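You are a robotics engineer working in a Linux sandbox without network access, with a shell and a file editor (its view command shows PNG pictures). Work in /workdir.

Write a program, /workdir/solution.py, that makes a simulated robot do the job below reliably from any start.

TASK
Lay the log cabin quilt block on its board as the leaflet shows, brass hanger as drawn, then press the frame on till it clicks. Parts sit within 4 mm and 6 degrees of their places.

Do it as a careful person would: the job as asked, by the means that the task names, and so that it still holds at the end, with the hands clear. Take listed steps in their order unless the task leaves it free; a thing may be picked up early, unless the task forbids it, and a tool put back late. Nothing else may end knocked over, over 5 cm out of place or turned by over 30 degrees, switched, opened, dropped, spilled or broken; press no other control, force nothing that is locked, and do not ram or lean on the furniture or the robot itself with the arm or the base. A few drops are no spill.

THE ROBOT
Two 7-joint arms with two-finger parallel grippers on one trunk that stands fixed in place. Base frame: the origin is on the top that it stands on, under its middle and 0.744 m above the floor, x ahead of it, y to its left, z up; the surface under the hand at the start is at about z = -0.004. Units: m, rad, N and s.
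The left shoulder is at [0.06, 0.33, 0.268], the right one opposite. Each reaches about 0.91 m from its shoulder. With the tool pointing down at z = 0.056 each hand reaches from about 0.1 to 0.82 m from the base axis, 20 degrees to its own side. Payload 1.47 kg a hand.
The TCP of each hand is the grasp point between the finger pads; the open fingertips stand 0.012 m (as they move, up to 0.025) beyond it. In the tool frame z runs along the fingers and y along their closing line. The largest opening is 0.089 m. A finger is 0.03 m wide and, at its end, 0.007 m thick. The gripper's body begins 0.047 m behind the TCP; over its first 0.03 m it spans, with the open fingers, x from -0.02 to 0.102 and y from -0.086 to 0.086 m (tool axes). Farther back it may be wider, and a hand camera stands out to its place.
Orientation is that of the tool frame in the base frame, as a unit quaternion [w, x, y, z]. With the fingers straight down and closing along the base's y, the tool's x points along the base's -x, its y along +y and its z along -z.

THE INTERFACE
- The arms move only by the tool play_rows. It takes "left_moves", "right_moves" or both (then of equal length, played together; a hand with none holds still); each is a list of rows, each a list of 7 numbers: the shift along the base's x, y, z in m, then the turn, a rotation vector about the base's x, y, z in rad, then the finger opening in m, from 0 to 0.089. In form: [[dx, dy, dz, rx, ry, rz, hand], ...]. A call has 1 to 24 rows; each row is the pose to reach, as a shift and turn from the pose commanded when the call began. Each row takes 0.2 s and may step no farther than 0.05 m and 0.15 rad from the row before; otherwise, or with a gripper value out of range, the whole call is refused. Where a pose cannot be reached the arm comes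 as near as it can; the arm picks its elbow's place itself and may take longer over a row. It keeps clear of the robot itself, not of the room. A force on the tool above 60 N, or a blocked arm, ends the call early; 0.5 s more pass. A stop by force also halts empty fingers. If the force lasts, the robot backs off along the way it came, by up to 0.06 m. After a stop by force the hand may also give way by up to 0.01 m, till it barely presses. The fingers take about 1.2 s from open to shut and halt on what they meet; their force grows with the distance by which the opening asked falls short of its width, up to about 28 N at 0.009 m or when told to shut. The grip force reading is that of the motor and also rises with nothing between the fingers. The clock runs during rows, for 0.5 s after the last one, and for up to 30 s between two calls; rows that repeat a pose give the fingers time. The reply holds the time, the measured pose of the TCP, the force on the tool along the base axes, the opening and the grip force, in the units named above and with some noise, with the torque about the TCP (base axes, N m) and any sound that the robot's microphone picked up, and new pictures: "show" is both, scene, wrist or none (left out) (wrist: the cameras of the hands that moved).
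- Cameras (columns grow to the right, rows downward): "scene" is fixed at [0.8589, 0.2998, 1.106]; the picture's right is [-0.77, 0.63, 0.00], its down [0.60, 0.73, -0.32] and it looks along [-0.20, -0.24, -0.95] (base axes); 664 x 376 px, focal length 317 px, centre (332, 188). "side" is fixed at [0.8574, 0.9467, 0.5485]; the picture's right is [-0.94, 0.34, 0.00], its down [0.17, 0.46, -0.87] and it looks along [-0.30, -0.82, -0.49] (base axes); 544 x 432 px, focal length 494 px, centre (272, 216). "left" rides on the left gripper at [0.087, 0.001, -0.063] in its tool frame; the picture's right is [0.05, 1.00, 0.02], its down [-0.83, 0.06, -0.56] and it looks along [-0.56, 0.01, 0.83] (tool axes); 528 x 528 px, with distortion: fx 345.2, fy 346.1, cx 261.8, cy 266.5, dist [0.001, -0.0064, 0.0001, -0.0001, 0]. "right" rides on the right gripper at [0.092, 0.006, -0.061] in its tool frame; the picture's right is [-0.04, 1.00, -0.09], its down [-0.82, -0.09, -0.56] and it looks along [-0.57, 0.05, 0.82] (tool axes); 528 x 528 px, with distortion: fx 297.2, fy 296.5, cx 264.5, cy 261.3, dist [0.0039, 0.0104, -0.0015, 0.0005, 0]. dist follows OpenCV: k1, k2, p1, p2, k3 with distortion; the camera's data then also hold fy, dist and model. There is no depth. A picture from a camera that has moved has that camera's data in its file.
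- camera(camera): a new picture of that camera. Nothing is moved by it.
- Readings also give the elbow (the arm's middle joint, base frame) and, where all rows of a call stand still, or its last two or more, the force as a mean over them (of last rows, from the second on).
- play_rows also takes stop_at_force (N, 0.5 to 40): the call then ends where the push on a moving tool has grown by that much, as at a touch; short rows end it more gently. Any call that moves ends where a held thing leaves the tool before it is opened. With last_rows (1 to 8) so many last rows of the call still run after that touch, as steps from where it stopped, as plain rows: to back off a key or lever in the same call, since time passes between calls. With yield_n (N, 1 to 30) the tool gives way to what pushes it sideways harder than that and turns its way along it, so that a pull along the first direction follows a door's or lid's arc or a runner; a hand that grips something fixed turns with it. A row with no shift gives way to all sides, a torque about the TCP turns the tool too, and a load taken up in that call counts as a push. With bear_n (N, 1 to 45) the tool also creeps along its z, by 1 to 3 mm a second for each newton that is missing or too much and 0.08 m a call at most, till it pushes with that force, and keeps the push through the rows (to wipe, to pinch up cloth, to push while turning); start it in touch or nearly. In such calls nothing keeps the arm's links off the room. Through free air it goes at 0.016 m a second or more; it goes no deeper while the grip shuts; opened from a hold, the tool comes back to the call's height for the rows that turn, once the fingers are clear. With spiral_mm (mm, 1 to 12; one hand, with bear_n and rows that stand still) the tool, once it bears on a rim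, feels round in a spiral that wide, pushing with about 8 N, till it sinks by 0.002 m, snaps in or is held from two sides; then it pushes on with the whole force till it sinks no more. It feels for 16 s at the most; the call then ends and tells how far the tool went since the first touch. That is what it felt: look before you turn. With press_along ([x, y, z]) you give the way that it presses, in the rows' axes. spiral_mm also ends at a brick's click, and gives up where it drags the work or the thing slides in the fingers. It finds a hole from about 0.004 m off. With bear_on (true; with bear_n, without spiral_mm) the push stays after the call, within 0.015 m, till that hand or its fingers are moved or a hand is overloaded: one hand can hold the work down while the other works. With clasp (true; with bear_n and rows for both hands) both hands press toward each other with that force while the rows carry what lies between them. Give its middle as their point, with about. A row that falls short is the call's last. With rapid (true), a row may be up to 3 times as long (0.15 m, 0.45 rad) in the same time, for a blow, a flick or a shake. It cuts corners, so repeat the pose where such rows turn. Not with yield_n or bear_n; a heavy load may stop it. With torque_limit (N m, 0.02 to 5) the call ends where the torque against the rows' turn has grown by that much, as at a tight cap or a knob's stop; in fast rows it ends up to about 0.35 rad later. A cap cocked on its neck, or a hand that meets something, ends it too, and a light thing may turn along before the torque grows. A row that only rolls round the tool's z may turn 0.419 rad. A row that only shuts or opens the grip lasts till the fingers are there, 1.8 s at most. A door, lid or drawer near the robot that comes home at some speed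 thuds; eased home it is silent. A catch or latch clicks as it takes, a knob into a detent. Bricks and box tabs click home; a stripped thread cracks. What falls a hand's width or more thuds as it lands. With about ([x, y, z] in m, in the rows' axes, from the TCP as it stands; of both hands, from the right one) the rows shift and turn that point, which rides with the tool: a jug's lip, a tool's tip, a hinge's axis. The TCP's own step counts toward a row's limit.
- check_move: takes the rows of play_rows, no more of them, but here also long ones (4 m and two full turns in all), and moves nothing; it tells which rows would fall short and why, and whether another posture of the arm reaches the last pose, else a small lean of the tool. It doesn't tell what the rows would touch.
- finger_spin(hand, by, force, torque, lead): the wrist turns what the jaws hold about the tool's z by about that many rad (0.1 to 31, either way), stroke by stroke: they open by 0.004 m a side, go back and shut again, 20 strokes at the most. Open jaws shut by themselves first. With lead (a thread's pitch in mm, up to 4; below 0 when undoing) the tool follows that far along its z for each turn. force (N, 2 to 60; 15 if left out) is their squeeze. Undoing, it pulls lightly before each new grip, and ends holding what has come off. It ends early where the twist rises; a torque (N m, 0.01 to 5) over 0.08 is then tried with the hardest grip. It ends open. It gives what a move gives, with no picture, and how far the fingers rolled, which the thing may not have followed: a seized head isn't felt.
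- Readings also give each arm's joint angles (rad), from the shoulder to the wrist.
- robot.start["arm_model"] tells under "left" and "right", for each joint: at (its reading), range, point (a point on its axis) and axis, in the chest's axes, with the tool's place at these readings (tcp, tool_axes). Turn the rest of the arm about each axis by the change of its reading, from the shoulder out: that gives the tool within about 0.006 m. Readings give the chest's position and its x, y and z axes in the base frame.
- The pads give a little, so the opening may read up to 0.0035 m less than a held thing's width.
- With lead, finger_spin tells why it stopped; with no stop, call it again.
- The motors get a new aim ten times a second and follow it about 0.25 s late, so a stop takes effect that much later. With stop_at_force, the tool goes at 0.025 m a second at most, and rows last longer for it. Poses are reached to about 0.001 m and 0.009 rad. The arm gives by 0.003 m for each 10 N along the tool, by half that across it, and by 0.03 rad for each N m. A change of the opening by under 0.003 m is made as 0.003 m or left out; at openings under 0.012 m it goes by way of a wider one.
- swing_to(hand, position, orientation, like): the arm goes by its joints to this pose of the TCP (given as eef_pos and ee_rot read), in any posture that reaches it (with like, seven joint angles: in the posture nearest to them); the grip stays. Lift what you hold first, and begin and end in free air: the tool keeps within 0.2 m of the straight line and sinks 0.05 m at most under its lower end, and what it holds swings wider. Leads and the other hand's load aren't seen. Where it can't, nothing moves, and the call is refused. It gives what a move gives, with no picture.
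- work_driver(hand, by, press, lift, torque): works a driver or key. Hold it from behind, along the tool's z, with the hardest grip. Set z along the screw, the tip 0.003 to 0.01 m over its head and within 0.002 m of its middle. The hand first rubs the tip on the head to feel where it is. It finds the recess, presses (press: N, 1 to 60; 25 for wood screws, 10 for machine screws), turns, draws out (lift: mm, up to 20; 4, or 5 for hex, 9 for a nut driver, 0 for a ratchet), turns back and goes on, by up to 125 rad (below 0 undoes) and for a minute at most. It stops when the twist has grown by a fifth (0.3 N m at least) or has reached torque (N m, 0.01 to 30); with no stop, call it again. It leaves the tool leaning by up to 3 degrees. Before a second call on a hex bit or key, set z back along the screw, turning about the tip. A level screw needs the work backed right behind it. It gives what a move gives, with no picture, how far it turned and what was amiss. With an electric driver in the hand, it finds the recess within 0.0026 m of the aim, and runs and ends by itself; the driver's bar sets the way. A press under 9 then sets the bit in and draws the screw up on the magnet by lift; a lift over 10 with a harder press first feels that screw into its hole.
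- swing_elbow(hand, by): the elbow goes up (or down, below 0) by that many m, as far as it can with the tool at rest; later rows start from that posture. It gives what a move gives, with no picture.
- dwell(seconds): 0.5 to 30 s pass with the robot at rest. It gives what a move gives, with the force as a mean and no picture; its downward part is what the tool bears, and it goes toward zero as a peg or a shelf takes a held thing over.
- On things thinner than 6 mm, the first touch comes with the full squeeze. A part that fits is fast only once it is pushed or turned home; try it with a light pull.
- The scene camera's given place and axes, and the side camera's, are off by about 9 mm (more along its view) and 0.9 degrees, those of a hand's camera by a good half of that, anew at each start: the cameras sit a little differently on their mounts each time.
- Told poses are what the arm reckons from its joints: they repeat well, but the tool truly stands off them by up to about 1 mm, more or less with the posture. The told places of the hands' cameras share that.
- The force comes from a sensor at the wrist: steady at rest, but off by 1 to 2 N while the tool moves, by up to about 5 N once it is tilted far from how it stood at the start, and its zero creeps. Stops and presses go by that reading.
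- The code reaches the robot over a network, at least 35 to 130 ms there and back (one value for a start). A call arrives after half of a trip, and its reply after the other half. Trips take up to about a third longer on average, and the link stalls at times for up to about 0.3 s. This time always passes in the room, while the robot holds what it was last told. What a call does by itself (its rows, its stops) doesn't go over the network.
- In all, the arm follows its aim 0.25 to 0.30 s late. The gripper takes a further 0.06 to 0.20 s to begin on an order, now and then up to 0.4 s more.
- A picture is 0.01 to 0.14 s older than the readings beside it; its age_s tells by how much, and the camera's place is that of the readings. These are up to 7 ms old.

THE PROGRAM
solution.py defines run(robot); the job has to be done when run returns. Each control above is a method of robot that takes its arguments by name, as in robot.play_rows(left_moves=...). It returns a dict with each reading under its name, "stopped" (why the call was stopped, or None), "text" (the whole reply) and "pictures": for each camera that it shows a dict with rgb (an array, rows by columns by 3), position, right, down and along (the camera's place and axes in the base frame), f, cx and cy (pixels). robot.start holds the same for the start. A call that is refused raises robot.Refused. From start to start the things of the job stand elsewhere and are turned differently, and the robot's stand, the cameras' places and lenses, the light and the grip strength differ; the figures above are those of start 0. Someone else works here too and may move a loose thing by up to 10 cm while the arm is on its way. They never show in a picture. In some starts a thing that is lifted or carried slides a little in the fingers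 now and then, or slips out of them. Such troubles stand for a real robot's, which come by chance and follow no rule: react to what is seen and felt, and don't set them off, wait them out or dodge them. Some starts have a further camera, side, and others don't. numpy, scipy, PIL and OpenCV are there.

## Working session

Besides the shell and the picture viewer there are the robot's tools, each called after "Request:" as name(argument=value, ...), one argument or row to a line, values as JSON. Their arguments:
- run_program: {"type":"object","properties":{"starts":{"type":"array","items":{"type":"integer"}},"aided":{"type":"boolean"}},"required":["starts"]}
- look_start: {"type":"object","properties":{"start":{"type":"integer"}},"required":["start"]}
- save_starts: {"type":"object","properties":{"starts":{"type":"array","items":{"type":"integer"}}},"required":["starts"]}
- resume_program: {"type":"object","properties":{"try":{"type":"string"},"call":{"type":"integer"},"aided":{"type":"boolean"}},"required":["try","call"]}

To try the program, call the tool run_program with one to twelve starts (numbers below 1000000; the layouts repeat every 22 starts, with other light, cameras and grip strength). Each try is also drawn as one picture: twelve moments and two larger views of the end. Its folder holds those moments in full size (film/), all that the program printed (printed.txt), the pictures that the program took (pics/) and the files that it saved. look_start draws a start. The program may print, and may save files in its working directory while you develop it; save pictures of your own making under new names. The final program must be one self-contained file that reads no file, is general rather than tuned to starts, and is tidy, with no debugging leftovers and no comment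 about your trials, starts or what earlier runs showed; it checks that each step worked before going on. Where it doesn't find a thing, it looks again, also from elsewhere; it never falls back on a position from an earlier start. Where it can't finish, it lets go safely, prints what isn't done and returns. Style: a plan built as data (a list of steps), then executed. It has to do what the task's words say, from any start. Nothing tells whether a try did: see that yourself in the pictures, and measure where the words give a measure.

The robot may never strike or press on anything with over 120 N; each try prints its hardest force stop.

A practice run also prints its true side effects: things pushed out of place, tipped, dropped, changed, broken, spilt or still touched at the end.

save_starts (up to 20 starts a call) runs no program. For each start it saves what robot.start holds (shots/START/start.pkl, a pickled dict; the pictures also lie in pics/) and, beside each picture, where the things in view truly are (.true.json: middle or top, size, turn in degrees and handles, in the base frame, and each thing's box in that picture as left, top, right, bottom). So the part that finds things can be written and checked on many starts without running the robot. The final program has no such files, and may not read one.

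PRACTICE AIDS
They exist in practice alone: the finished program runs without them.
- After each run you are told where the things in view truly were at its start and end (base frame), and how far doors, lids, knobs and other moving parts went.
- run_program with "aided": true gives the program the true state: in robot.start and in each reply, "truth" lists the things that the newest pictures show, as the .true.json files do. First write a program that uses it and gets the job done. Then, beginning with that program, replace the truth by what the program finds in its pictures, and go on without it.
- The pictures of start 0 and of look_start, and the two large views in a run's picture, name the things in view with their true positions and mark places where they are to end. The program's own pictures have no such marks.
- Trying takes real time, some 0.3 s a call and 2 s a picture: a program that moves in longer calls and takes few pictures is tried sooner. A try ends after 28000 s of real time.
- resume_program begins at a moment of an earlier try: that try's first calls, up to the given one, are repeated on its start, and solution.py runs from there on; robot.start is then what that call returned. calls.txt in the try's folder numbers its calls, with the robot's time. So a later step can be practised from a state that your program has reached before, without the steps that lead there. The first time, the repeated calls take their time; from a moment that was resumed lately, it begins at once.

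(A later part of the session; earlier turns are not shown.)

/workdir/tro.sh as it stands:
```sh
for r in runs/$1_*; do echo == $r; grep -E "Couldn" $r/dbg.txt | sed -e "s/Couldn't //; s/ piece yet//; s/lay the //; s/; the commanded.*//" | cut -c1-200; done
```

Request:
run_program(
  starts=[1,2,4,6,7,9,10,11],
  aided=true,
)

```text
start 1: the program ran to its end; ended at 1135 s after 777 calls; force stops 0; side effects: none; picture: runs/020_start1/film.png
truly, at the start (base frame, m): hearth square middle [0.64, -0.298, 0.011], turned 131.0 degrees; quilt strip middle [0.614, 0.565, 0.007], turned 12.0 degrees; quilt strip middle [0.496, -0.156, 0.011], turned 75.0 degrees; quilt strip middle [0.698, 0.315, 0.011], turned 98.0 degrees; quilt strip middle [0.648, -0.186, 0.011], turned 94.0 degrees; quilt strip middle [0.448, -0.29, 0.011], turned -81.0 degrees; quilt strip middle [0.701, -0.403, 0.007], turned -174.0 degrees; quilt strip middle [0.448, -0.173, 0.011], turned -87.0 degrees; quilt strip middle [0.506, -0.297, 0.011], turned -78.0 degrees; quilt strip middle [0.696, 0.431, 0.011], turned -95.0 degrees; quilt strip middle [0.652, 0.347, 0.011], turned -91.0 degrees; quilt strip middle [0.595, -0.2, 0.011], turned 90.0 degrees; quilt strip middle [0.551, -0.223, 0.011], turned -81.0 degrees; block frame middle [0.517, 0.391, 0.014], turned -91.0 degrees; strip tray middle [0.548, -0.239, 0.004], turned 91.0 degrees; leaflet middle [0.226, -0.301, 0.131], turned 86.0 degrees
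truly, at the end (base frame, m): hearth square middle [0.598, 0.054, 0.02], turned 85.0 degrees; quilt strip middle [0.601, 0.087, 0.02], turned -5.0 degrees; quilt strip middle [0.564, 0.066, 0.02], turned 85.0 degrees; quilt strip middle [0.584, 0.022, 0.02], turned 175.0 degrees; quilt strip middle [0.63, 0.052, 0.02], turned -95.0 degrees; quilt strip middle [0.601, 0.108, 0.02], turned 175.0 degrees; quilt strip middle [0.544, 0.069, 0.02], turned -95.0 degrees; quilt strip middle [0.583, 0.001, 0.02], turned 175.0 degrees; quilt strip middle [0.651, 0.05, 0.02], turned -95.0 degrees; quilt strip middle [0.604, 0.129, 0.02], turned 175.0 degrees; quilt strip middle [0.523, 0.071, 0.02], turned 85.0 degrees; quilt strip middle [0.58, -0.02, 0.02], turned -5.0 degrees; quilt strip middle [0.672, 0.048, 0.02], turned -95.0 degrees; block frame middle [0.597, 0.054, 0.023], turned -95.0 degrees; yellow t-shirt middle [0.26, 0.535, 0.03], its own corners (two of the hem, then the upper outer ends) [[0.339, 0.539, 0.0], [0.267, 0.531, -0.001], [0.213, 0.635, -0.001], [0.313, 0.458, -0.001]], the middle of its top edge [0.177, 0.56, 0.003], 20% lying open
MB 322 real 1586 0 [777 1134s] The block is laid and the frame has clicked on.

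start 2: the program ran to its end; ended at 1328 s after 874 calls; force stops 0; side effects: none; picture: runs/020_start2/film.png
truly, at the start (base frame, m): hearth square middle [0.589, -0.273, 0.004], turned -17.0 degrees; quilt strip middle [0.637, 0.519, 0.004], turned 137.0 degrees; quilt strip middle [0.49, -0.103, 0.004], turned -157.0 degrees; quilt strip middle [0.709, 0.371, 0.004], turned -68.0 degrees; quilt strip middle [0.676, -0.123, 0.004], turned 116.0 degrees; quilt strip middle [0.423, -0.276, 0.004], turned 109.0 degrees; quilt strip middle [0.425, -0.115, 0.004], turned -81.0 degrees; quilt strip middle [0.656, -0.263, 0.004], turned -40.0 degrees; quilt strip middle [0.69, 0.519, 0.004], turned 97.0 degrees; quilt strip middle [0.473, -0.239, 0.004], turned 124.0 degrees; quilt strip middle [0.598, -0.147, 0.004], turned -76.0 degrees; quilt strip middle [0.647, 0.419, 0.004], turned -89.0 degrees; quilt strip middle [0.543, -0.206, 0.004], turned -87.0 degrees; block frame middle [0.51, 0.418, 0.007], turned -78.0 degrees; leaflet middle [0.24, -0.171, 0.126], turned 91.0 degrees; backing board middle [0.569, 0.117, 0.002], turned 130.0 degrees
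truly, at the end (base frame, m): hearth square middle [0.578, 0.119, 0.012], turned 42.0 degrees; quilt strip middle [0.559, 0.141, 0.012], turned -139.0 degrees; quilt strip middle [0.551, 0.108, 0.012], turned 131.0 degrees; quilt strip middle [0.591, 0.093, 0.012], turned 41.0 degrees; quilt strip middle [0.6, 0.139, 0.012], turned 131.0 degrees; quilt strip middle [0.547, 0.155, 0.012], turned -139.0 degrees; quilt strip middle [0.537, 0.096, 0.012], turned -49.0 degrees; quilt strip middle [0.603, 0.079, 0.012], turned 41.0 degrees; quilt strip middle [0.614, 0.151, 0.012], turned -49.0 degrees; quilt strip middle [0.535, 0.169, 0.012], turned -139.0 degrees; quilt strip middle [0.523, 0.084, 0.012], turned -49.0 degrees; quilt strip middle [0.615, 0.066, 0.012], turned -139.0 degrees; quilt strip middle [0.627, 0.163, 0.012], turned 131.0 degrees; block frame middle [0.578, 0.12, 0.015], turned -49.0 degrees; yellow t-shirt middle [0.269, 0.606, 0.025], its own corners (two of the hem, then the upper outer ends) [[0.348, 0.606, -0.006], [0.276, 0.601, -0.006], [0.226, 0.707, -0.006], [0.319, 0.526, -0.006]], the middle of its top edge [0.187, 0.633, -0.002], 20% lying open
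MB 321 real 1812 2 [874 1328s] The block is laid and the frame has clicked on.

start 4: the program ran to its end; ended at 964 s after 655 calls; force stops 0; side effects: none; picture: runs/020_start4/film.png
truly, at the start (base frame, m): hearth square middle [0.614, -0.399, 0.008], turned 162.0 degrees; quilt strip middle [0.593, 0.54, 0.004], turned -170.0 degrees; quilt strip middle [0.521, -0.214, 0.008], turned 119.0 degrees; quilt strip middle [0.651, 0.257, 0.008], turned 77.0 degrees; quilt strip middle [0.449, -0.381, 0.008], turned -63.0 degrees; quilt strip middle [0.682, -0.257, 0.008], turned -126.0 degrees; quilt strip middle [0.456, -0.229, 0.008], turned 103.0 degrees; quilt strip middle [0.672, -0.389, 0.008], turned -111.0 degrees; quilt strip middle [0.508, -0.333, 0.008], turned 77.0 degrees; quilt strip middle [0.624, 0.414, 0.008], turned -96.0 degrees; quilt strip middle [0.617, -0.277, 0.008], turned -99.0 degrees; quilt strip middle [0.571, 0.321, 0.008], turned -97.0 degrees; quilt strip middle [0.569, -0.28, 0.008], turned -90.0 degrees; block frame middle [0.449, 0.341, 0.011], turned -96.0 degrees; leaflet middle [0.235, -0.33, 0.129], turned 99.0 degrees; backing board middle [0.514, 0.033, 0.006], turned 55.0 degrees
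truly, at the end (base frame, m): hearth square middle [0.529, 0.026, 0.016], turned -124.0 degrees; quilt strip middle [0.545, 0.05, 0.016], turned 147.0 degrees; quilt strip middle [0.509, 0.05, 0.016], turned -123.0 degrees; quilt strip middle [0.505, 0.005, 0.016], turned -33.0 degrees; quilt strip middle [0.555, 0.01, 0.016], turned 57.0 degrees; quilt strip middle [0.556, 0.066, 0.016], turned 147.0 degrees; quilt strip middle [0.493, 0.061, 0.016], turned -123.0 degrees; quilt strip middle [0.494, -0.01, 0.016], turned 147.0 degrees; quilt strip middle [0.57, -0.001, 0.016], turned 57.0 degrees; quilt strip middle [0.566, 0.082, 0.016], turned 147.0 degrees; quilt strip middle [0.477, 0.071, 0.016], turned -123.0 degrees; quilt strip middle [0.484, -0.027, 0.016], turned 147.0 degrees; quilt strip middle [0.586, -0.012, 0.016], turned -123.0 degrees; block frame middle [0.529, 0.026, 0.019], turned -123.0 degrees; yellow t-shirt middle [0.189, 0.467, 0.028], its own corners (two of the hem, then the upper outer ends) [[0.267, 0.48, -0.002], [0.196, 0.464, -0.002], [0.13, 0.56, -0.003], [0.251, 0.396, -0.003]], the middle of its top edge [0.103, 0.48, 0.001], 20% lying open
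MB 319 real 1386 1 [655 964s] The block is laid and the frame has clicked on.

start 6: the program ran to its end; ended at 901 s after 629 calls; force stops 0; side effects: none; picture: runs/020_start6/film.png
truly, at the start (base frame, m): hearth square middle [0.566, -0.338, 0.007], turned -48.0 degrees; quilt strip middle [0.587, 0.587, 0.004], turned -87.0 degrees; quilt strip middle [0.493, -0.137, 0.007], turned 110.0 degrees; quilt strip middle [0.736, 0.304, 0.008], turned -102.0 degrees; quilt strip middle [0.424, -0.311, 0.007], turned 68.0 degrees; quilt strip middle [0.621, -0.172, 0.007], turned -82.0 degrees; quilt strip middle [0.636, -0.312, 0.007], turned -83.0 degrees; quilt strip middle [0.433, -0.142, 0.007], turned -97.0 degrees; quilt strip middle [0.478, -0.264, 0.007], turned -75.0 degrees; quilt strip middle [0.714, 0.419, 0.008], turned 81.0 degrees; quilt strip middle [0.585, -0.176, 0.007], turned -90.0 degrees; quilt strip middle [0.67, 0.358, 0.008], turned -99.0 degrees; quilt strip middle [0.531, -0.232, 0.007], turned 85.0 degrees; block frame middle [0.527, 0.402, 0.011], turned 175.0 degrees; leaflet middle [0.233, -0.241, 0.128], turned 85.0 degrees; backing board middle [0.5, 0.093, 0.006], turned 69.0 degrees
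truly, at the end (base frame, m): hearth square middle [0.515, 0.09, 0.016], turned -20.0 degrees; quilt strip middle [0.524, 0.118, 0.016], turned 161.0 degrees; quilt strip middle [0.489, 0.109, 0.016], turned -109.0 degrees; quilt strip middle [0.495, 0.062, 0.016], turned 161.0 degrees; quilt strip middle [0.543, 0.079, 0.016], turned 71.0 degrees; quilt strip middle [0.531, 0.137, 0.016], turned 161.0 degrees; quilt strip middle [0.469, 0.115, 0.016], turned 71.0 degrees; quilt strip middle [0.488, 0.044, 0.016], turned 161.0 degrees; quilt strip middle [0.562, 0.072, 0.016], turned 71.0 degrees; quilt strip middle [0.537, 0.156, 0.016], turned -19.0 degrees; quilt strip middle [0.451, 0.121, 0.016], turned -109.0 degrees; quilt strip middle [0.481, 0.025, 0.016], turned 161.0 degrees; quilt strip middle [0.581, 0.065, 0.016], turned 71.0 degrees; block frame middle [0.514, 0.089, 0.019], turned 161.0 degrees; yellow t-shirt middle [0.289, 0.583, 0.027], its own corners (two of the hem, then the upper outer ends) [[0.368, 0.582, -0.003], [0.295, 0.579, -0.003], [0.247, 0.685, -0.003], [0.338, 0.502, -0.003]], the middle of its top edge [0.207, 0.612, 0.0], 20% lying open
MB 320 real 1280 0 [629 900s] The block is laid and the frame has clicked on.

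start 7: the program ran to its end; ended at 1103 s after 749 calls; force stops 1, the hardest at 60 N; side effects: none; picture: runs/020_start7/film.png
truly, at the start (base frame, m): hearth square middle [0.603, -0.382, 0.012], turned 99.0 degrees; quilt strip middle [0.586, 0.43, 0.012], turned 136.0 degrees; quilt strip middle [0.501, -0.196, 0.012], turned -93.0 degrees; quilt strip middle [0.625, 0.345, 0.012], turned 61.0 degrees; quilt strip middle [0.46, -0.337, 0.012], turned -99.0 degrees; quilt strip middle [0.68, -0.246, 0.012], turned -101.0 degrees; quilt strip middle [0.45, -0.213, 0.012], turned -88.0 degrees; quilt strip middle [0.672, -0.366, 0.012], turned 87.0 degrees; quilt strip middle [0.626, 0.504, 0.008], turned 180.0 degrees; quilt strip middle [0.511, -0.329, 0.012], turned -92.0 degrees; quilt strip middle [0.578, 0.319, 0.012], turned 87.0 degrees; quilt strip middle [0.607, -0.257, 0.012], turned -99.0 degrees; quilt strip middle [0.561, -0.318, 0.012], turned -98.0 degrees; block frame middle [0.443, 0.337, 0.015], turned -88.0 degrees; strip tray middle [0.561, -0.293, 0.005], turned 84.0 degrees; backing board middle [0.578, -0.014, 0.01], turned 151.0 degrees
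truly, at the end (base frame, m): hearth square middle [0.584, 0.001, 0.021], turned 152.0 degrees; quilt strip middle [0.555, 0.016, 0.021], turned -118.0 degrees; quilt strip middle [0.56, -0.024, 0.021], turned 152.0 degrees; quilt strip middle [0.608, -0.023, 0.021], turned 62.0 degrees; quilt strip middle [0.599, 0.03, 0.021], turned 152.0 degrees; quilt strip middle [0.537, 0.025, 0.021], turned -118.0 degrees; quilt strip middle [0.55, -0.042, 0.021], turned 152.0 degrees; quilt strip middle [0.626, -0.033, 0.021], turned 62.0 degrees; quilt strip middle [0.609, 0.048, 0.021], turned 152.0 degrees; quilt strip middle [0.519, 0.036, 0.021], turned -118.0 degrees; quilt strip middle [0.54, -0.06, 0.021], turned -28.0 degrees; quilt strip middle [0.645, -0.043, 0.021], turned -118.0 degrees; quilt strip middle [0.619, 0.066, 0.021], turned 152.0 degrees; block frame middle [0.584, 0.001, 0.024], turned -118.0 degrees; yellow t-shirt middle [0.195, 0.467, 0.031], its own corners (two of the hem, then the upper outer ends) [[0.274, 0.477, 0.001], [0.202, 0.464, 0.001], [0.14, 0.562, 0.001], [0.255, 0.394, 0.001]], the middle of its top edge [0.11, 0.484, 0.005], 20% lying open
MB 323 real 1571 4 [749 1103s] The block is laid and the frame has clicked on.

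start 9: the program ran to its end; ended at 1111 s after 738 calls; force stops 0; side effects: none; picture: runs/020_start9/film.png
truly, at the start (base frame, m): hearth square middle [0.576, -0.261, 0.009], turned -32.0 degrees; quilt strip middle [0.606, 0.638, 0.005], turned -102.0 degrees; quilt strip middle [0.496, -0.083, 0.009], turned 48.0 degrees; quilt strip middle [0.693, 0.34, 0.009], turned 116.0 degrees; quilt strip middle [0.623, -0.131, 0.009], turned -96.0 degrees; quilt strip middle [0.419, -0.263, 0.009], turned 105.0 degrees; quilt strip middle [0.638, -0.238, 0.009], turned -80.0 degrees; quilt strip middle [0.436, -0.088, 0.009], turned 76.0 degrees; quilt strip middle [0.696, 0.458, 0.009], turned 97.0 degrees; quilt strip middle [0.484, -0.216, 0.009], turned -93.0 degrees; quilt strip middle [0.635, 0.408, 0.009], turned -96.0 degrees; quilt strip middle [0.572, -0.125, 0.009], turned -85.0 degrees; quilt strip middle [0.524, -0.172, 0.009], turned -95.0 degrees; block frame middle [0.504, 0.423, 0.012], turned 87.0 degrees; leaflet middle [0.271, -0.15, 0.13], turned 83.0 degrees; strip tray middle [0.529, -0.182, 0.003], turned 85.0 degrees
truly, at the end (base frame, m): hearth square middle [0.576, 0.137, 0.017], turned 85.0 degrees; quilt strip middle [0.578, 0.168, 0.017], turned 175.0 degrees; quilt strip middle [0.545, 0.149, 0.017], turned -95.0 degrees; quilt strip middle [0.562, 0.107, 0.017], turned 175.0 degrees; quilt strip middle [0.606, 0.134, 0.017], turned -95.0 degrees; quilt strip middle [0.579, 0.188, 0.017], turned 175.0 degrees; quilt strip middle [0.525, 0.152, 0.017], turned 85.0 degrees; quilt strip middle [0.561, 0.087, 0.017], turned 175.0 degrees; quilt strip middle [0.626, 0.133, 0.017], turned -95.0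 degrees; quilt strip middle [0.581, 0.208, 0.017], turned -5.0 degrees; quilt strip middle [0.505, 0.153, 0.017], turned 85.0 degrees; quilt strip middle [0.559, 0.067, 0.017], turned 175.0 degrees; quilt strip middle [0.646, 0.132, 0.017], turned -95.0 degrees; block frame middle [0.575, 0.137, 0.021], turned 85.0 degrees; yellow t-shirt middle [0.262, 0.615, 0.029], its own corners (two of the hem, then the upper outer ends) [[0.341, 0.618, -0.001], [0.269, 0.611, -0.001], [0.216, 0.715, -0.002], [0.315, 0.537, -0.002]], the middle of its top edge [0.179, 0.64, 0.002], 20% lying open
MB 324 real 1557 4 [738 1111s] The block is laid and the frame has clicked on.

start 10: the program ran to its end; ended at 1107 s after 751 calls; force stops 0; side effects: none; picture: runs/020_start10/film.png
truly, at the start (base frame, m): hearth square middle [0.609, -0.294, 0.008], turned 117.0 degrees; quilt strip middle [0.52, 0.62, 0.004], turned 92.0 degrees; quilt strip middle [0.638, 0.367, 0.007], turned 89.0 degrees; quilt strip middle [0.502, -0.151, 0.008], turned -81.0 degrees; quilt strip middle [0.443, -0.287, 0.008], turned -101.0 degrees; quilt strip middle [0.666, -0.144, 0.008], turned -104.0 degrees; quilt strip middle [0.656, -0.267, 0.008], turned -87.0 degrees; quilt strip middle [0.45, -0.151, 0.008], turned -90.0 degrees; quilt strip middle [0.49, -0.272, 0.008], turned 83.0 degrees; quilt strip middle [0.607, 0.489, 0.007], turned -59.0 degrees; quilt strip middle [0.586, 0.38, 0.007], turned -71.0 degrees; quilt strip middle [0.596, -0.173, 0.008], turned -97.0 degrees; quilt strip middle [0.547, -0.225, 0.008], turned -95.0 degrees; block frame middle [0.432, 0.43, 0.011], turned -88.0 degrees; leaflet middle [0.236, -0.174, 0.129], turned 94.0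 degrees; backing board middle [0.509, 0.069, 0.006], turned 146.0 degrees
truly, at the end (base frame, m): hearth square middle [0.609, -0.294, 0.008], turned 117.0 degrees; quilt strip middle [0.513, 0.623, 0.004], turned 94.0 degrees; quilt strip middle [0.497, 0.057, 0.015], turned -32.0 degrees; quilt strip middle [0.541, 0.054, 0.015], turned -122.0 degrees; quilt strip middle [0.536, 0.103, 0.015], turned 148.0 degrees; quilt strip middle [0.478, 0.103, 0.015], turned -121.0 degrees; quilt strip middle [0.485, 0.042, 0.015], turned 148.0 degrees; quilt strip middle [0.556, 0.044, 0.015], turned 58.0 degrees; quilt strip middle [0.546, 0.119, 0.015], turned -32.0 degrees; quilt strip middle [0.462, 0.114, 0.015], turned 58.0 degrees; quilt strip middle [0.476, 0.025, 0.015], turned -32.0 degrees; quilt strip middle [0.573, 0.034, 0.015], turned -122.0 degrees; quilt strip middle [0.555, 0.136, 0.015], turned 148.0 degrees; block frame middle [0.432, 0.43, 0.011], turned -88.0 degrees; yellow t-shirt middle [0.198, 0.564, 0.028], its own corners (two of the hem, then the upper outer ends) [[0.277, 0.573, -0.003], [0.205, 0.56, -0.003], [0.143, 0.659, -0.003], [0.258, 0.49, -0.003]], the middle of its top edge [0.113, 0.581, 0.001], 20% lying open
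MB 324 real 1518 12 [751 1107s] Not done: lay the cream 2 x 1 piece; lay the red 2 x 2 pie

start 11: the program ran to its end; ended at 1193 s after 796 calls; force stops 0; side effects: none; picture: runs/020_start11/film.png
truly, at the start (base frame, m): hearth square middle [0.568, -0.374, 0.01], turned 145.0 degrees; quilt strip middle [0.718, 0.545, 0.006], turned 61.0 degrees; quilt strip middle [0.507, -0.189, 0.01], turned 165.0 degrees; quilt strip middle [0.7, 0.275, 0.01], turned -80.0 degrees; quilt strip middle [0.669, -0.222, 0.01], turned -87.0 degrees; quilt strip middle [0.405, -0.286, 0.01], turned -103.0 degrees; quilt strip middle [0.442, -0.182, 0.01], turned -92.0 degrees; quilt strip middle [0.642, -0.347, 0.01], turned 73.0 degrees; quilt strip middle [0.696, 0.4, 0.01], turned 96.0 degrees; quilt strip middle [0.472, -0.31, 0.01], turned -112.0 degrees; quilt strip middle [0.65, 0.329, 0.01], turned -91.0 degrees; quilt strip middle [0.604, -0.25, 0.01], turned -101.0 degrees; quilt strip middle [0.543, -0.26, 0.01], turned -107.0 degrees; block frame middle [0.518, 0.378, 0.013], turned -93.0 degrees; leaflet middle [0.254, -0.274, 0.13], turned 83.0 degrees; backing board middle [0.575, 0.101, 0.008], turned 88.0 degrees
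truly, at the end (base frame, m): hearth square middle [0.588, 0.101, 0.018], turned 179.0 degrees; quilt strip middle [0.589, 0.133, 0.018], turned -2.0 degrees; quilt strip middle [0.556, 0.111, 0.018], turned -92.0 degrees; quilt strip middle [0.576, 0.069, 0.018], turned -2.0 degrees; quilt strip middle [0.62, 0.1, 0.018], turned 88.0 degrees; quilt strip middle [0.59, 0.154, 0.018], turned -2.0 degrees; quilt strip middle [0.535, 0.112, 0.018], turned -92.0 degrees; quilt strip middle [0.577, 0.048, 0.018], turned -2.0 degrees; quilt strip middle [0.641, 0.099, 0.018], turned 88.0 degrees; quilt strip middle [0.59, 0.174, 0.018], turned 178.0 degrees; quilt strip middle [0.515, 0.114, 0.018], turned 88.0 degrees; quilt strip middle [0.575, 0.027, 0.018], turned 178.0 degrees; quilt strip middle [0.662, 0.098, 0.018], turned 88.0 degrees; block frame middle [0.588, 0.101, 0.022], turned -92.0 degrees; yellow t-shirt middle [0.27, 0.532, 0.029], its own corners (two of the hem, then the upper outer ends) [[0.35, 0.533, -0.001], [0.277, 0.528, -0.001], [0.225, 0.632, -0.002], [0.322, 0.453, -0.002]], the middle of its top edge [0.188, 0.558, 0.002], 20% lying open
MB 354 real 1685 0 [796 1193s] The block is laid and the frame has clicked on.
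```

```bash
cd /workdir && ls && ls runs && wc -l src/*.py && cat build.sh && sh tro.sh 020
```

```text
R.npy
__pycache__
base.py
build.sh
calls.py
d.sh
data.pkl
ed.py
fits.py
geo0.py
geo1.py
lf.py
mkdata.py
mont.py
o1.txt
pics
runs
shots
show.py
solution.py
sq.pkl
src
start0
t1.py
t2.py
t_cal.py
t_close.py
t_down.py
t_gap.py
t_hov.py
t_leaf.py
t_map.py
t_pc.py
t_pic.py
t_reach.py
t_rel.py
t_slip.py
t_sq.py
tab.py
tr.py
tro.sh
util.py
v
003_start7
004_start0
005_start0
006_start0
008_start19
008_start30
008_start5
008_start7
009_start0
009_start4
009_start7
010_start0
010_start4
010_start7
011_start4
012_start4
013_start4
014_start4
015_start19
016_start0
016_start18
016_start3
016_start5
017_start0
017_start18
017_start3
017_start5
018_start0
018_start18
018_start3
018_start5
019_start0
019_start1
019_start18
019_start19
019_start5
019_start8
020_start1
020_start10
020_start11
020_start2
020_start4
020_start6
020_start7
020_start9
  191 src/a_head.py
  217 src/b_view.py
  175 src/c_spot.py
  294 src/d_arm.py
   54 src/dev.py
  639 src/e_job.py
   29 src/x_collect.py
   32 src/x_frame.py
   17 src/x_frame2.py
   12 src/x_reach.py
 1660 total
cd /workdir; cat src/a_head.py src/b_view.py src/c_spot.py src/d_arm.py src/e_job.py $@ src/dev.py > solution.py; python -m py_compile solution.py
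== runs/020_start1
== runs/020_start10
[494 712s] cream 2 x 1: it isn't under the fingers
[504 732s] cream 2 x 1: it isn't under the fingers
[514 746s] cream 2 x 1: it isn't under the fingers
[540 785s] cream 2 x 1: the fingers had no room beside it
[566 828s] cream 2 x 1: the fingers had no room beside it
[592 866s] cream 2 x 1: the fingers had no room beside it
[618 904s] cream 2 x 1: the fingers had no room beside it
[644 947s] cream 2 x 1: the fingers had no room beside it
[670 984s] cream 2 x 1: the fingers had no room beside it
[696 1021s] cream 2 x 1: the fingers had no room beside it
[722 1064s] cream 2 x 1: the fingers had no room beside it
[748 1100s] cream 2 x 1: the fingers had no room beside it
== runs/020_start11
== runs/020_start2
[138 237s] purple 7 x 1: it isn't under the fingers
[762 1156s] red 2 x 2: it didn't go in
== runs/020_start4
[120 203s] purple 7 x 1: the fingers had no room beside it
== runs/020_start6
== runs/020_start7
[237 362s] blue 6 x 1: the left arm didn't arrive (stopped in row 1 (left hand): the force on the tool passed its limit at 60 N (the readings are from after the stop)
[417 604s] teal 4 x 1: it slid in the fingers
[480 702s] teal 3 x 1: it slid in the fingers
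[586 851s] cream 2 x 1: it slid in the fingers
== runs/020_start9
[59 123s] purple 8 x 1: it found no way there; nothing moved
[539 804s] cream 2 x 1: the fingers had no room beside it
[549 818s] cream 2 x 1: it isn't under the fingers
[559 831s] cream 2 x 1: it isn't under the fingers
```

```bash
cd /workdir && cat src/a_head.py src/d_arm.py
```

```text
"""Lay the log cabin quilt block on its board and press the frame on."""
from collections import namedtuple
from dataclasses import dataclass, replace
from itertools import product

import cv2
import numpy as np
from scipy.ndimage import gaussian_filter1d
from scipy.optimize import least_squares
from scipy.spatial import Delaunay
from scipy.spatial.distance import cdist
from scipy.spatial.transform import Rotation

# Nominal sizes in m; the set's common scale is measured on the board.
CELL = 0.020
PLAY = 0.0004
THICK = 0.016
FLOOR, RIM_TOP = 0.012, 0.020
POCKET, RIM_OUT, PLATE = 0.0807, 0.0887, 0.100
WINDOW, BAR, FRAME_TOP = 0.076, 0.088, 0.0224
HANGER_AT, HANGER_RADII = (0.0, 0.111, 0.003), (0.013, 0.005)
TRAY_FLOOR = 0.0037

# The leaflet's block, in cells from the board's middle: x to the right, y toward the hanger.
# "out" points from a piece to the wall or neighbour that it lies against.
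Piece = namedtuple("Piece", "colour length width x y out")
BOTTOM, LEFT, TOP, RIGHT, MIDDLE = (0, -1, 0), (-1, 0, 0), (0, 1, 0), (1, 0, 0), (0, 0, 0)
PIECES = [
    Piece("purple", 8, 1, 0.0, -3.5, BOTTOM),
    Piece("purple", 7, 1, -3.5, 0.5, LEFT),
    Piece("yellow", 7, 1, 0.5, 3.5, TOP),
    Piece("yellow", 6, 1, 3.5, 0.0, RIGHT),
    Piece("blue", 6, 1, 0.0, -2.5, BOTTOM),
    Piece("blue", 5, 1, -2.5, 0.5, LEFT),
    Piece("pink", 5, 1, 0.5, 2.5, TOP),
    Piece("pink", 4, 1, 2.5, 0.0, RIGHT),
    Piece("teal", 4, 1, 0.0, -1.5, BOTTOM),
    Piece("teal", 3, 1, -1.5, 0.5, LEFT),
    Piece("cream", 3, 1, 0.5, 1.5, TOP),
    Piece("cream", 2, 1, 1.5, 0.0, RIGHT),
    Piece("red", 2, 2, 0.0, 0.0, MIDDLE),
]

# Each fabric's mean tint (see tint()), how far light and cameras spread it, and how its print varies it.
Fabric = namedtuple("Fabric", "tint spread print")
FABRICS = {
    "purple": Fabric((0.30, 0.44, 4.93), (0.07, 0.09, 0.20), (0.09, 0.16, 0.16)),
    "yellow": Fabric((0.20, -0.78, 5.01), (0.07, 0.15, 0.20), (0.11, 0.27, 0.08)),
    "blue": Fabric((-0.15, 0.31, 4.70), (0.08, 0.08, 0.20), (0.10, 0.18, 0.25)),
    "pink": Fabric((0.37, 0.07, 5.28), (0.08, 0.07, 0.18), (0.07, 0.03, 0.05)),
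    "teal": Fabric((-0.58, -0.05, 4.91), (0.13, 0.07, 0.20), (0.24, 0.01, 0.17)),
    "cream": Fabric((0.08, -0.16, 5.33), (0.06, 0.07, 0.15), (0.03, 0.02, 0.08)),
    "red": Fabric((0.64, -0.11, 4.72), (0.10, 0.09, 0.18), (0.26, 0.06, 0.26)),
}
WALNUT = (0.25, -0.22, 4.55)

X, Y, Z = np.eye(3)


# ---------------------------------------------------------------- geometry

def turned(rotvec):
    return Rotation.from_rotvec(rotvec).as_matrix()


def rotvec(matrix):
    return Rotation.from_matrix(matrix).as_rotvec()


def wrap(angle, period=2 * np.pi):
    return (angle + period / 2) % period - period / 2


def norm(vectors):
    return np.linalg.norm(vectors, axis=-1)


def unit(vectors):
    return vectors / np.maximum(norm(vectors), 1e-12)[..., None]


def heading(vector):
    return float(np.arctan2(vector[1], vector[0]))


def at_height(position, z):
    return np.array([position[0], position[1], z])


Pose = namedtuple("Pose", "position axes")
Box = namedtuple("Box", "centre axes half")
# Samples along convex edges: the point, the edge's direction and its two faces' normals.
Shape = namedtuple("Shape", "point along first second radius boxes")


def make_shape(edges, boxes):
    """Sample edges given as (middle, half length, first normal, second normal, rounding)."""
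    rows = []
    for middle, half, first, second, radius in edges:
        along = np.cross(first, second)
        for offset in np.linspace(0.004 - half, half - 0.004, 4 + round(half / 0.006)):
            rows.append((middle + offset * along, along, first, second, radius))
    return Shape(*map(np.array, zip(*rows)), boxes)


def ring_boxes(inner, outer, low, high):
    return [(n * (inner + outer) / 2 + Z * (low + high) / 2,
             abs(n) * (outer - inner) / 2 + abs(np.cross(n, Z)) * outer + Z * (high - low) / 2)
            for n in (X, Y, -X, -Y)]


def half_size(piece):
    return np.array([piece.length * CELL - PLAY, piece.width * CELL - PLAY, THICK]) / 2


def piece_shape(piece):
    """A piece, with the origin at its middle."""
    half = half_size(piece)
    pairs = [(up, n) for up in (Z, -Z) for n in (X, Y, -X, -Y)] + list(product((X, -X), (Y, -Y)))
    edges = [((a + b) * half, abs(np.cross(a, b)) @ half, a, b, 0.0015) for a, b in pairs]
    return make_shape(edges, [(np.zeros(3), half)])


def board_shape():
    """The board, with the origin at the middle of its underside."""
    rings = [(PLATE, FLOOR, 1, 0.0005), (RIM_OUT, RIM_TOP, 1, 0.0015), (POCKET, RIM_TOP, -1, 0.0015)]
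    edges = [(n * half + Z * z, half, Z, sign * n, radius)
             for half, z, sign, radius in rings for n in (X, Y, -X, -Y)]
    plate = (Z * FLOOR / 2, np.array([PLATE, PLATE, FLOOR / 2]))
    return make_shape(edges, [plate] + ring_boxes(POCKET, RIM_OUT, FLOOR, RIM_TOP))


def frame_shape():
    """The frame, with the origin at the middle of its underside."""
    rings = [(PLATE, FRAME_TOP, Z, 1), (WINDOW, FRAME_TOP, Z, -1), (PLATE, 0.0, -Z, 1)]
    edges = [(n * half + Z * z, half, up, sign * n, 0.0015)
             for half, z, up, sign in rings for n in (X, Y, -X, -Y)]
    return make_shape(edges, ring_boxes(WINDOW, PLATE, 0.0, FRAME_TOP))


SHAPES = {"board": board_shape(), "frame": frame_shape(), **{p: piece_shape(p) for p in PIECES}}


@dataclass(frozen=True)
class Body:
    """Where a thing (a piece, "board" or "frame") is."""
    thing: object
    position: np.ndarray
    axes: np.ndarray
    scale: float

    @property
    def shape(self):
        return SHAPES[self.thing]

    @property
    def yaw(self):
        return heading(self.axes[:, 0])

    def world(self, points):
        return self.position + self.scale * np.asarray(points) @ self.axes.T

    def local(self, points):
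        return (np.asarray(points) - self.position) @ self.axes / self.scale

    def nudged(self, change):
        """Shifted, turned (both in its own axes) and rescaled by seven numbers."""
        return Body(self.thing, self.position + self.axes @ change[:3],
                    self.axes @ turned(change[3:6]), self.scale * (1 + change[6]))

    def relative_to(self, pose):
        return replace(self, position=(self.position - pose.position) @ pose.axes, axes=pose.axes.T @ self.axes)

    def carried_by(self, pose):
        return replace(self, position=pose.position + pose.axes @ self.position, axes=pose.axes @ self.axes)

    def boxes(self, margin=0.0):
        return [Box(self.world(c), self.axes, self.scale * h + margin) for c, h in self.shape.boxes]


def hidden(eye, points, boxes):
    """Which points lie in or behind one of the boxes, seen from the eye."""
    result = np.zeros(points.shape[:-1], bool)
    for box in boxes:
        start = (eye - box.centre) @ box.axes
        ray = (points - eye) @ box.axes + 1e-12
        a, b = (-box.half - start) / ray, (box.half - start) / ray
        enter, leave = np.minimum(a, b).max(-1), np.maximum(a, b).min(-1)
        result |= (enter < leave) & (enter < 1) & (leave > 0)
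    return result


# ---------------------------------------------------------------- the arms

OPEN = 0.089
PAD_THICK, PAD_WIDE = 0.007, 0.030
# A finger's thickness from so far behind its tip.
FINGER_PROFILE = [(0.0, PAD_THICK), (0.011, 0.014), (0.05, 0.022), (0.057, 0.035), (0.064, 0.06)]
# With the tool pointing down: the wrist's place from the TCP, and its longest way from the shoulder.
WRIST_BACK, WRIST_UP, WRIST_REACH = 0.076, 0.247, 0.645
NEAREST = 0.155
HIGH = 0.38
TOUCH, FIRM = 3.0, 10.0


class Trouble(Exception):
    """Something didn't go as planned; the step may be tried again."""


def tip_length(opening):
    """How far the fingertips stand beyond the TCP."""
    return float(np.interp(opening, [0, 0.02, 0.04, 0.06, OPEN], [0.0243, 0.025, 0.0237, 0.021, 0.0119]))


def pointing_down(position, yaw):
    return Pose(np.asarray(position, float), turned(Z * yaw) @ np.diag([1.0, -1.0, -1.0]))


def distance(a, b):
    """Between two poses, with a turn counted by how far it moves a strip's end."""
    return np.hypot(norm(a.position - b.position), 0.07 * norm(rotvec(a.axes @ b.axes.T)))


def nearest_on(path, tool):
    between = [Pose(a.position + t * (b.position - a.position), turned(t * rotvec(b.axes @ a.axes.T)) @ a.axes)
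               for a, b in zip(path, path[1:]) for t in np.linspace(0, 1, 21)]
    return min(between, key=lambda pose: distance(pose, tool))


class Arm:
    """One arm, with its hand camera."""

    def __init__(self, robot, side):
        self.robot, self.side = robot, side
        self.reply = robot.start
        self.model = robot.start["arm_model"][side]
        self.chest = np.array(robot.start["chest position"])
        self.shoulder = self.chest + self.model["point"][0]
        self.aim = self.pose
        self.opening = OPEN
        self.mount = np.zeros(6)
        self.clicked = False
        self.parked = False
        self.held = None

    def note(self, reply):
        self.reply = reply
        self.clicked |= any(sound in str(reply.get("heard")) for sound in ("click", "snap"))

    def read(self, name):
        return np.array(self.reply[f"{self.side}_{name}"])

    @property
    def pose(self):
        return Pose(self.read("eef_pos"), Rotation.from_quat(np.roll(self.read("ee_rot"), -1)).as_matrix())

    @property
    def gap(self):
        return float(self.read("finger_gap"))

    @property
    def load(self):
        """Where the held thing is."""
        return self.held.carried_by(self.pose)

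    @property
    def yaw(self):
        return heading(self.aim.axes[:, 0])

    def bearing(self, position):
        return heading(position - self.shoulder)

    def radius(self, position):
        return norm((position - self.shoulder)[..., :2])

    def polar(self, radius, bearing, z):
        return at_height(self.shoulder + radius * turned(Z * bearing)[:, 0], z)

    def twist(self, position, yaw):
        """The last joint's angle for a tool that points down."""
        return wrap(yaw - self.bearing(position))

    def farthest(self, z):
        return WRIST_BACK + np.sqrt(WRIST_REACH ** 2 - (z + WRIST_UP - self.shoulder[2]) ** 2)

    def spare_reach(self, position):
        """How far a place on the table lies within the reach of the upright tool."""
        return np.minimum(self.radius(position) - NEAREST, self.farthest(0.08) - self.radius(position))

    def within_reach(self, position):
        radius = np.clip(self.radius(position), NEAREST + 0.08, self.farthest(position[2]) - 0.025)
        return self.polar(radius, self.bearing(position), position[2])

    def easy_yaw(self, position, yaw, period=np.pi):
        """Of the yaws that serve equally, the one that turns the camera away from the robot."""
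        ahead = 0.7 * self.bearing(position)
        return ahead + wrap(yaw - ahead, period)

    def tips_at(self, position, yaw, opening):
        """The pose with the fingertips at a place: upright, or leaning as far as the reach demands."""
        excess = self.radius(position) - np.clip(self.radius(position), NEAREST + 0.025, self.farthest(0.08) - 0.028)
        lean = -np.arcsin(np.clip(excess / WRIST_UP, -0.5, 0.5))
        axes = turned(lean * turned(Z * self.bearing(position))[:, 1]) @ pointing_down(position, yaw).axes
        return Pose(position - tip_length(opening) * axes[:, 2], axes)

    def holding_at(self, goal):
        """The tool's pose that puts the held thing at a goal."""
        axes = goal.axes @ self.held.axes.T
        return Pose(goal.position - axes @ self.held.position, axes)

    def tip_corners(self):
        tool = self.pose
        corners = product((PAD_WIDE / 2, -PAD_WIDE / 2), np.array([1, -1]) * (self.gap / 2 + PAD_THICK))
        return tool.position + np.array([(x, y, tip_length(self.gap)) for x, y in corners]) @ tool.axes.T

    def tool_pose(self, angles):
        """Forward kinematics."""
        axes, origin = np.eye(3), self.chest
        for angle, at, point, axis in zip(angles, *(self.model[k] for k in ("at", "point", "axis"))):
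            spin = turned(np.multiply(axis, angle - at))
            axes, origin = axes @ spin, origin + axes @ (point - spin @ point)
        return Pose(origin + axes @ self.model["tcp"], axes @ np.transpose(self.model["tool_axes"]))

    def swing(self, goal, tucked=False):
        """Go by the joints to a pose, with the elbow up.

        Tucked, the first joint doesn't turn outward, which would bring its housing forward over the table."""
        def error(angles):
            tool = self.tool_pose(angles)
            return np.r_[tool.position - goal.position, rotvec(tool.axes @ goal.axes.T) / 3, angles[2] / 50]

        low, high = np.transpose(self.model["range"])
        if tucked:
            low[0] = 0.0
        like = least_squares(error, [0.1, 0.3, 0, 1.8, 0, 1.2, 0], bounds=(low, high)).x
        self.reply = self.robot.swing_to(
            hand=self.side, position=goal.position.tolist(), like=like.tolist(),
            orientation=np.roll(Rotation.from_matrix(goal.axes).as_quat(), 1).tolist())
        self.aim, self.parked = goal, False
        if self.reply["stopped"] or not self.arrived(within=0.015):
            self.aim = self.pose
            raise Trouble(f"the {self.side} arm didn't finish its swing")

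    def arrived(self, within=0.004):
        return distance(self.pose, self.aim) < within

    def path(self, start, goal, pace):
        """Poses from start to goal, in an arc round the shoulder and within the last joint's range."""
        def unfolded(pose):
            yaw = heading(pose.axes[:, 0])
            lean = rotvec(pointing_down(pose.position, yaw).axes.T @ pose.axes)
            return np.r_[self.radius(pose.position), self.bearing(pose.position), pose.position[2],
                         self.bearing(pose.position) + self.twist(pose.position, yaw), lean]

        a, b = unfolded(start), unfolded(goal)
        d = b - a
        count = max(norm(d[:3] * [1, max(a[0], b[0]), 1]) / pace, (abs(d[3]) + norm(d[4:])) / 0.14, 1)
        poses = []
        for state in np.linspace(a, b, int(np.ceil(count)) + 1)[1:]:
            upright = pointing_down(self.polar(*state[:3]), state[3])
            poses.append(Pose(upright.position, upright.axes @ turned(state[4:])))
        return poses

    def move(self, *goals, opening=None, pace=0.045, rest=0, **options):
        """Go through the goals and rest for some rows. Returns whether a touch ended the move."""
        if opening is not None:
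            self.opening = float(opening)
        poses = [self.aim]
        for goal in goals:
            poses += self.path(poses[-1], goal, pace)
        poses = poses[1:] + poses[-1:] * rest
        while poses:
            batch, poses = poses[:22], poses[22:]
            rows = [np.r_[p.position - self.aim.position, rotvec(p.axes @ self.aim.axes.T), self.opening].tolist()
                    for p in batch]
            self.note(self.robot.play_rows(**{f"{self.side}_moves": rows}, **options))
            stopped = self.reply["stopped"]
            if stopped and "as was asked" in stopped:
                self.aim = nearest_on([self.aim, *batch], self.pose)
                return True
            self.aim = batch[-1]
            if stopped or "out of reach" in self.reply["text"] or not self.arrived():
                self.aim = self.pose
                raise Trouble(f"the {self.side} arm didn't arrive ({stopped or 'it fell short'})")
        return False

    def shift(self, by, **options):
        return self.move(Pose(self.aim.position + by, self.aim.axes), **options)

    def lift(self, z, **options):
        """Straight up to at least this height."""
        if self.aim.position[2] < z - 0.001:
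            self.shift(Z * (z - self.aim.position[2]), **options)

    def lower(self, by):
        """Slowly down. Returns whether it touched something."""
        return self.shift(-Z * by, pace=0.004, stop_at_force=TOUCH)

    def push(self, by):
        """Slowly sideways, giving up where that takes more than a firm push."""
        self.shift(by, pace=0.001, stop_at_force=FIRM)

    def back_off(self):
        """Up and out of touch, from wherever a press or a stop has left the tool."""
        rows = [[0, 0, z, 0, 0, 0, self.opening] for z in (0.015, 0.03, 0.045, 0.045, 0.045)]
        self.note(self.robot.play_rows(**{f"{self.side}_moves": rows}))
        self.aim = self.pose

    def set_fingers(self, opening):
        if opening != self.opening:
            self.move(self.aim, opening=opening, rest=2)

    def rise(self):
        """Up to above everything on the table."""
        if self.aim.position[2] < HIGH - 0.005:
            self.lift(0.07)
            self.move(*(pointing_down(self.within_reach(at_height(self.aim.position, z)), self.yaw)
                        for z in np.linspace(self.aim.position[2], HIGH, 3)[1:]))

    def park(self):
        if not self.parked:
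            bearing = np.sign(self.shoulder[1])
            self.rise()
            self.swing(pointing_down(self.polar(0.45, bearing, HIGH), bearing / 2), tucked=True)
            self.parked = True

    def travel(self, goal, **options):
        """Go to a pose with an empty hand; if the way is long, over everything on the table."""
        if norm((goal.position - self.aim.position)[:2]) > 0.16 or self.aim.position[2] > HIGH - 0.005:
            self.rise()
            self.swing(Pose(self.within_reach(at_height(goal.position, HIGH)), goal.axes))
        self.move(goal, **options)

    def hover(self, position, yaw, opening):
        """Bring the fingertips to a place from above."""
        goal = self.tips_at(position, yaw, opening)
        if norm((goal.position - self.aim.position)[:2]) > 0.005:
            self.lift(goal.position[2] + 0.03)
            self.travel(Pose(goal.position + Z * 0.03, goal.axes))
            self.set_fingers(opening)
        self.move(goal)
        self.set_fingers(opening)

    def feel_top(self, position, yaw, spread, opening=0.0):
        """The height of what lies at a place, by touch; None if nothing is met."""
        self.hover(position + Z * spread, yaw, opening)
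        return self.tip_corners()[:, 2].min() if self.lower(2 * spread) else None

    def drag(self, *shifts):
        """Press lightly on what the fingertips touch, and slide it along."""
        self.shift(-Z * 0.002, rest=1)
        for by in shifts:
            self.push(by)
        self.shift(Z * 0.02)

    def finger_boxes(self, margin=0.001):
        tool, boxes = self.pose, []
        for side, (begin, thick) in product((1, -1), FINGER_PROFILE):
            centre = [0, side * (self.gap + thick) / 2, tip_length(self.gap) - (begin + 0.075) / 2]
            half = np.array([PAD_WIDE, thick, 0.075 - begin]) / 2 + margin
            boxes.append(Box(tool.position + tool.axes @ centre, tool.axes, half))
        return boxes

    def look(self):
        picture = self.robot.camera(camera=self.side)["pictures"][self.side]
        return View(picture, self.mount, self.finger_boxes())

    def look_at(self, point, yaw, height, slant=0.45, aside=0.0):
        """A picture of a point from a camera so high above it."""
        goal = pointing_down(point, yaw)
        place = point + goal.axes @ [slant * height - 0.09, aside, 0.062 - height]
        self.lift(min(place[2], point[2] + 0.08))
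        self.travel(Pose(self.within_reach(place), goal.axes), opening=OPEN, rest=2)
        return self.look()

    def sweep(self, bearings):
        """Pictures of the table from high above, at these bearings toward the arm's own side."""
        self.rise()
        views = []
        for bearing in np.sign(self.shoulder[1]) * bearings:
            upright = pointing_down(self.polar(0.52, bearing, HIGH), bearing)
            self.swing(Pose(upright.position, upright.axes @ turned(Y * 0.35)), tucked=True)
            self.move(self.aim, opening=OPEN, rest=2)
            views.append(self.look())
        return views
```

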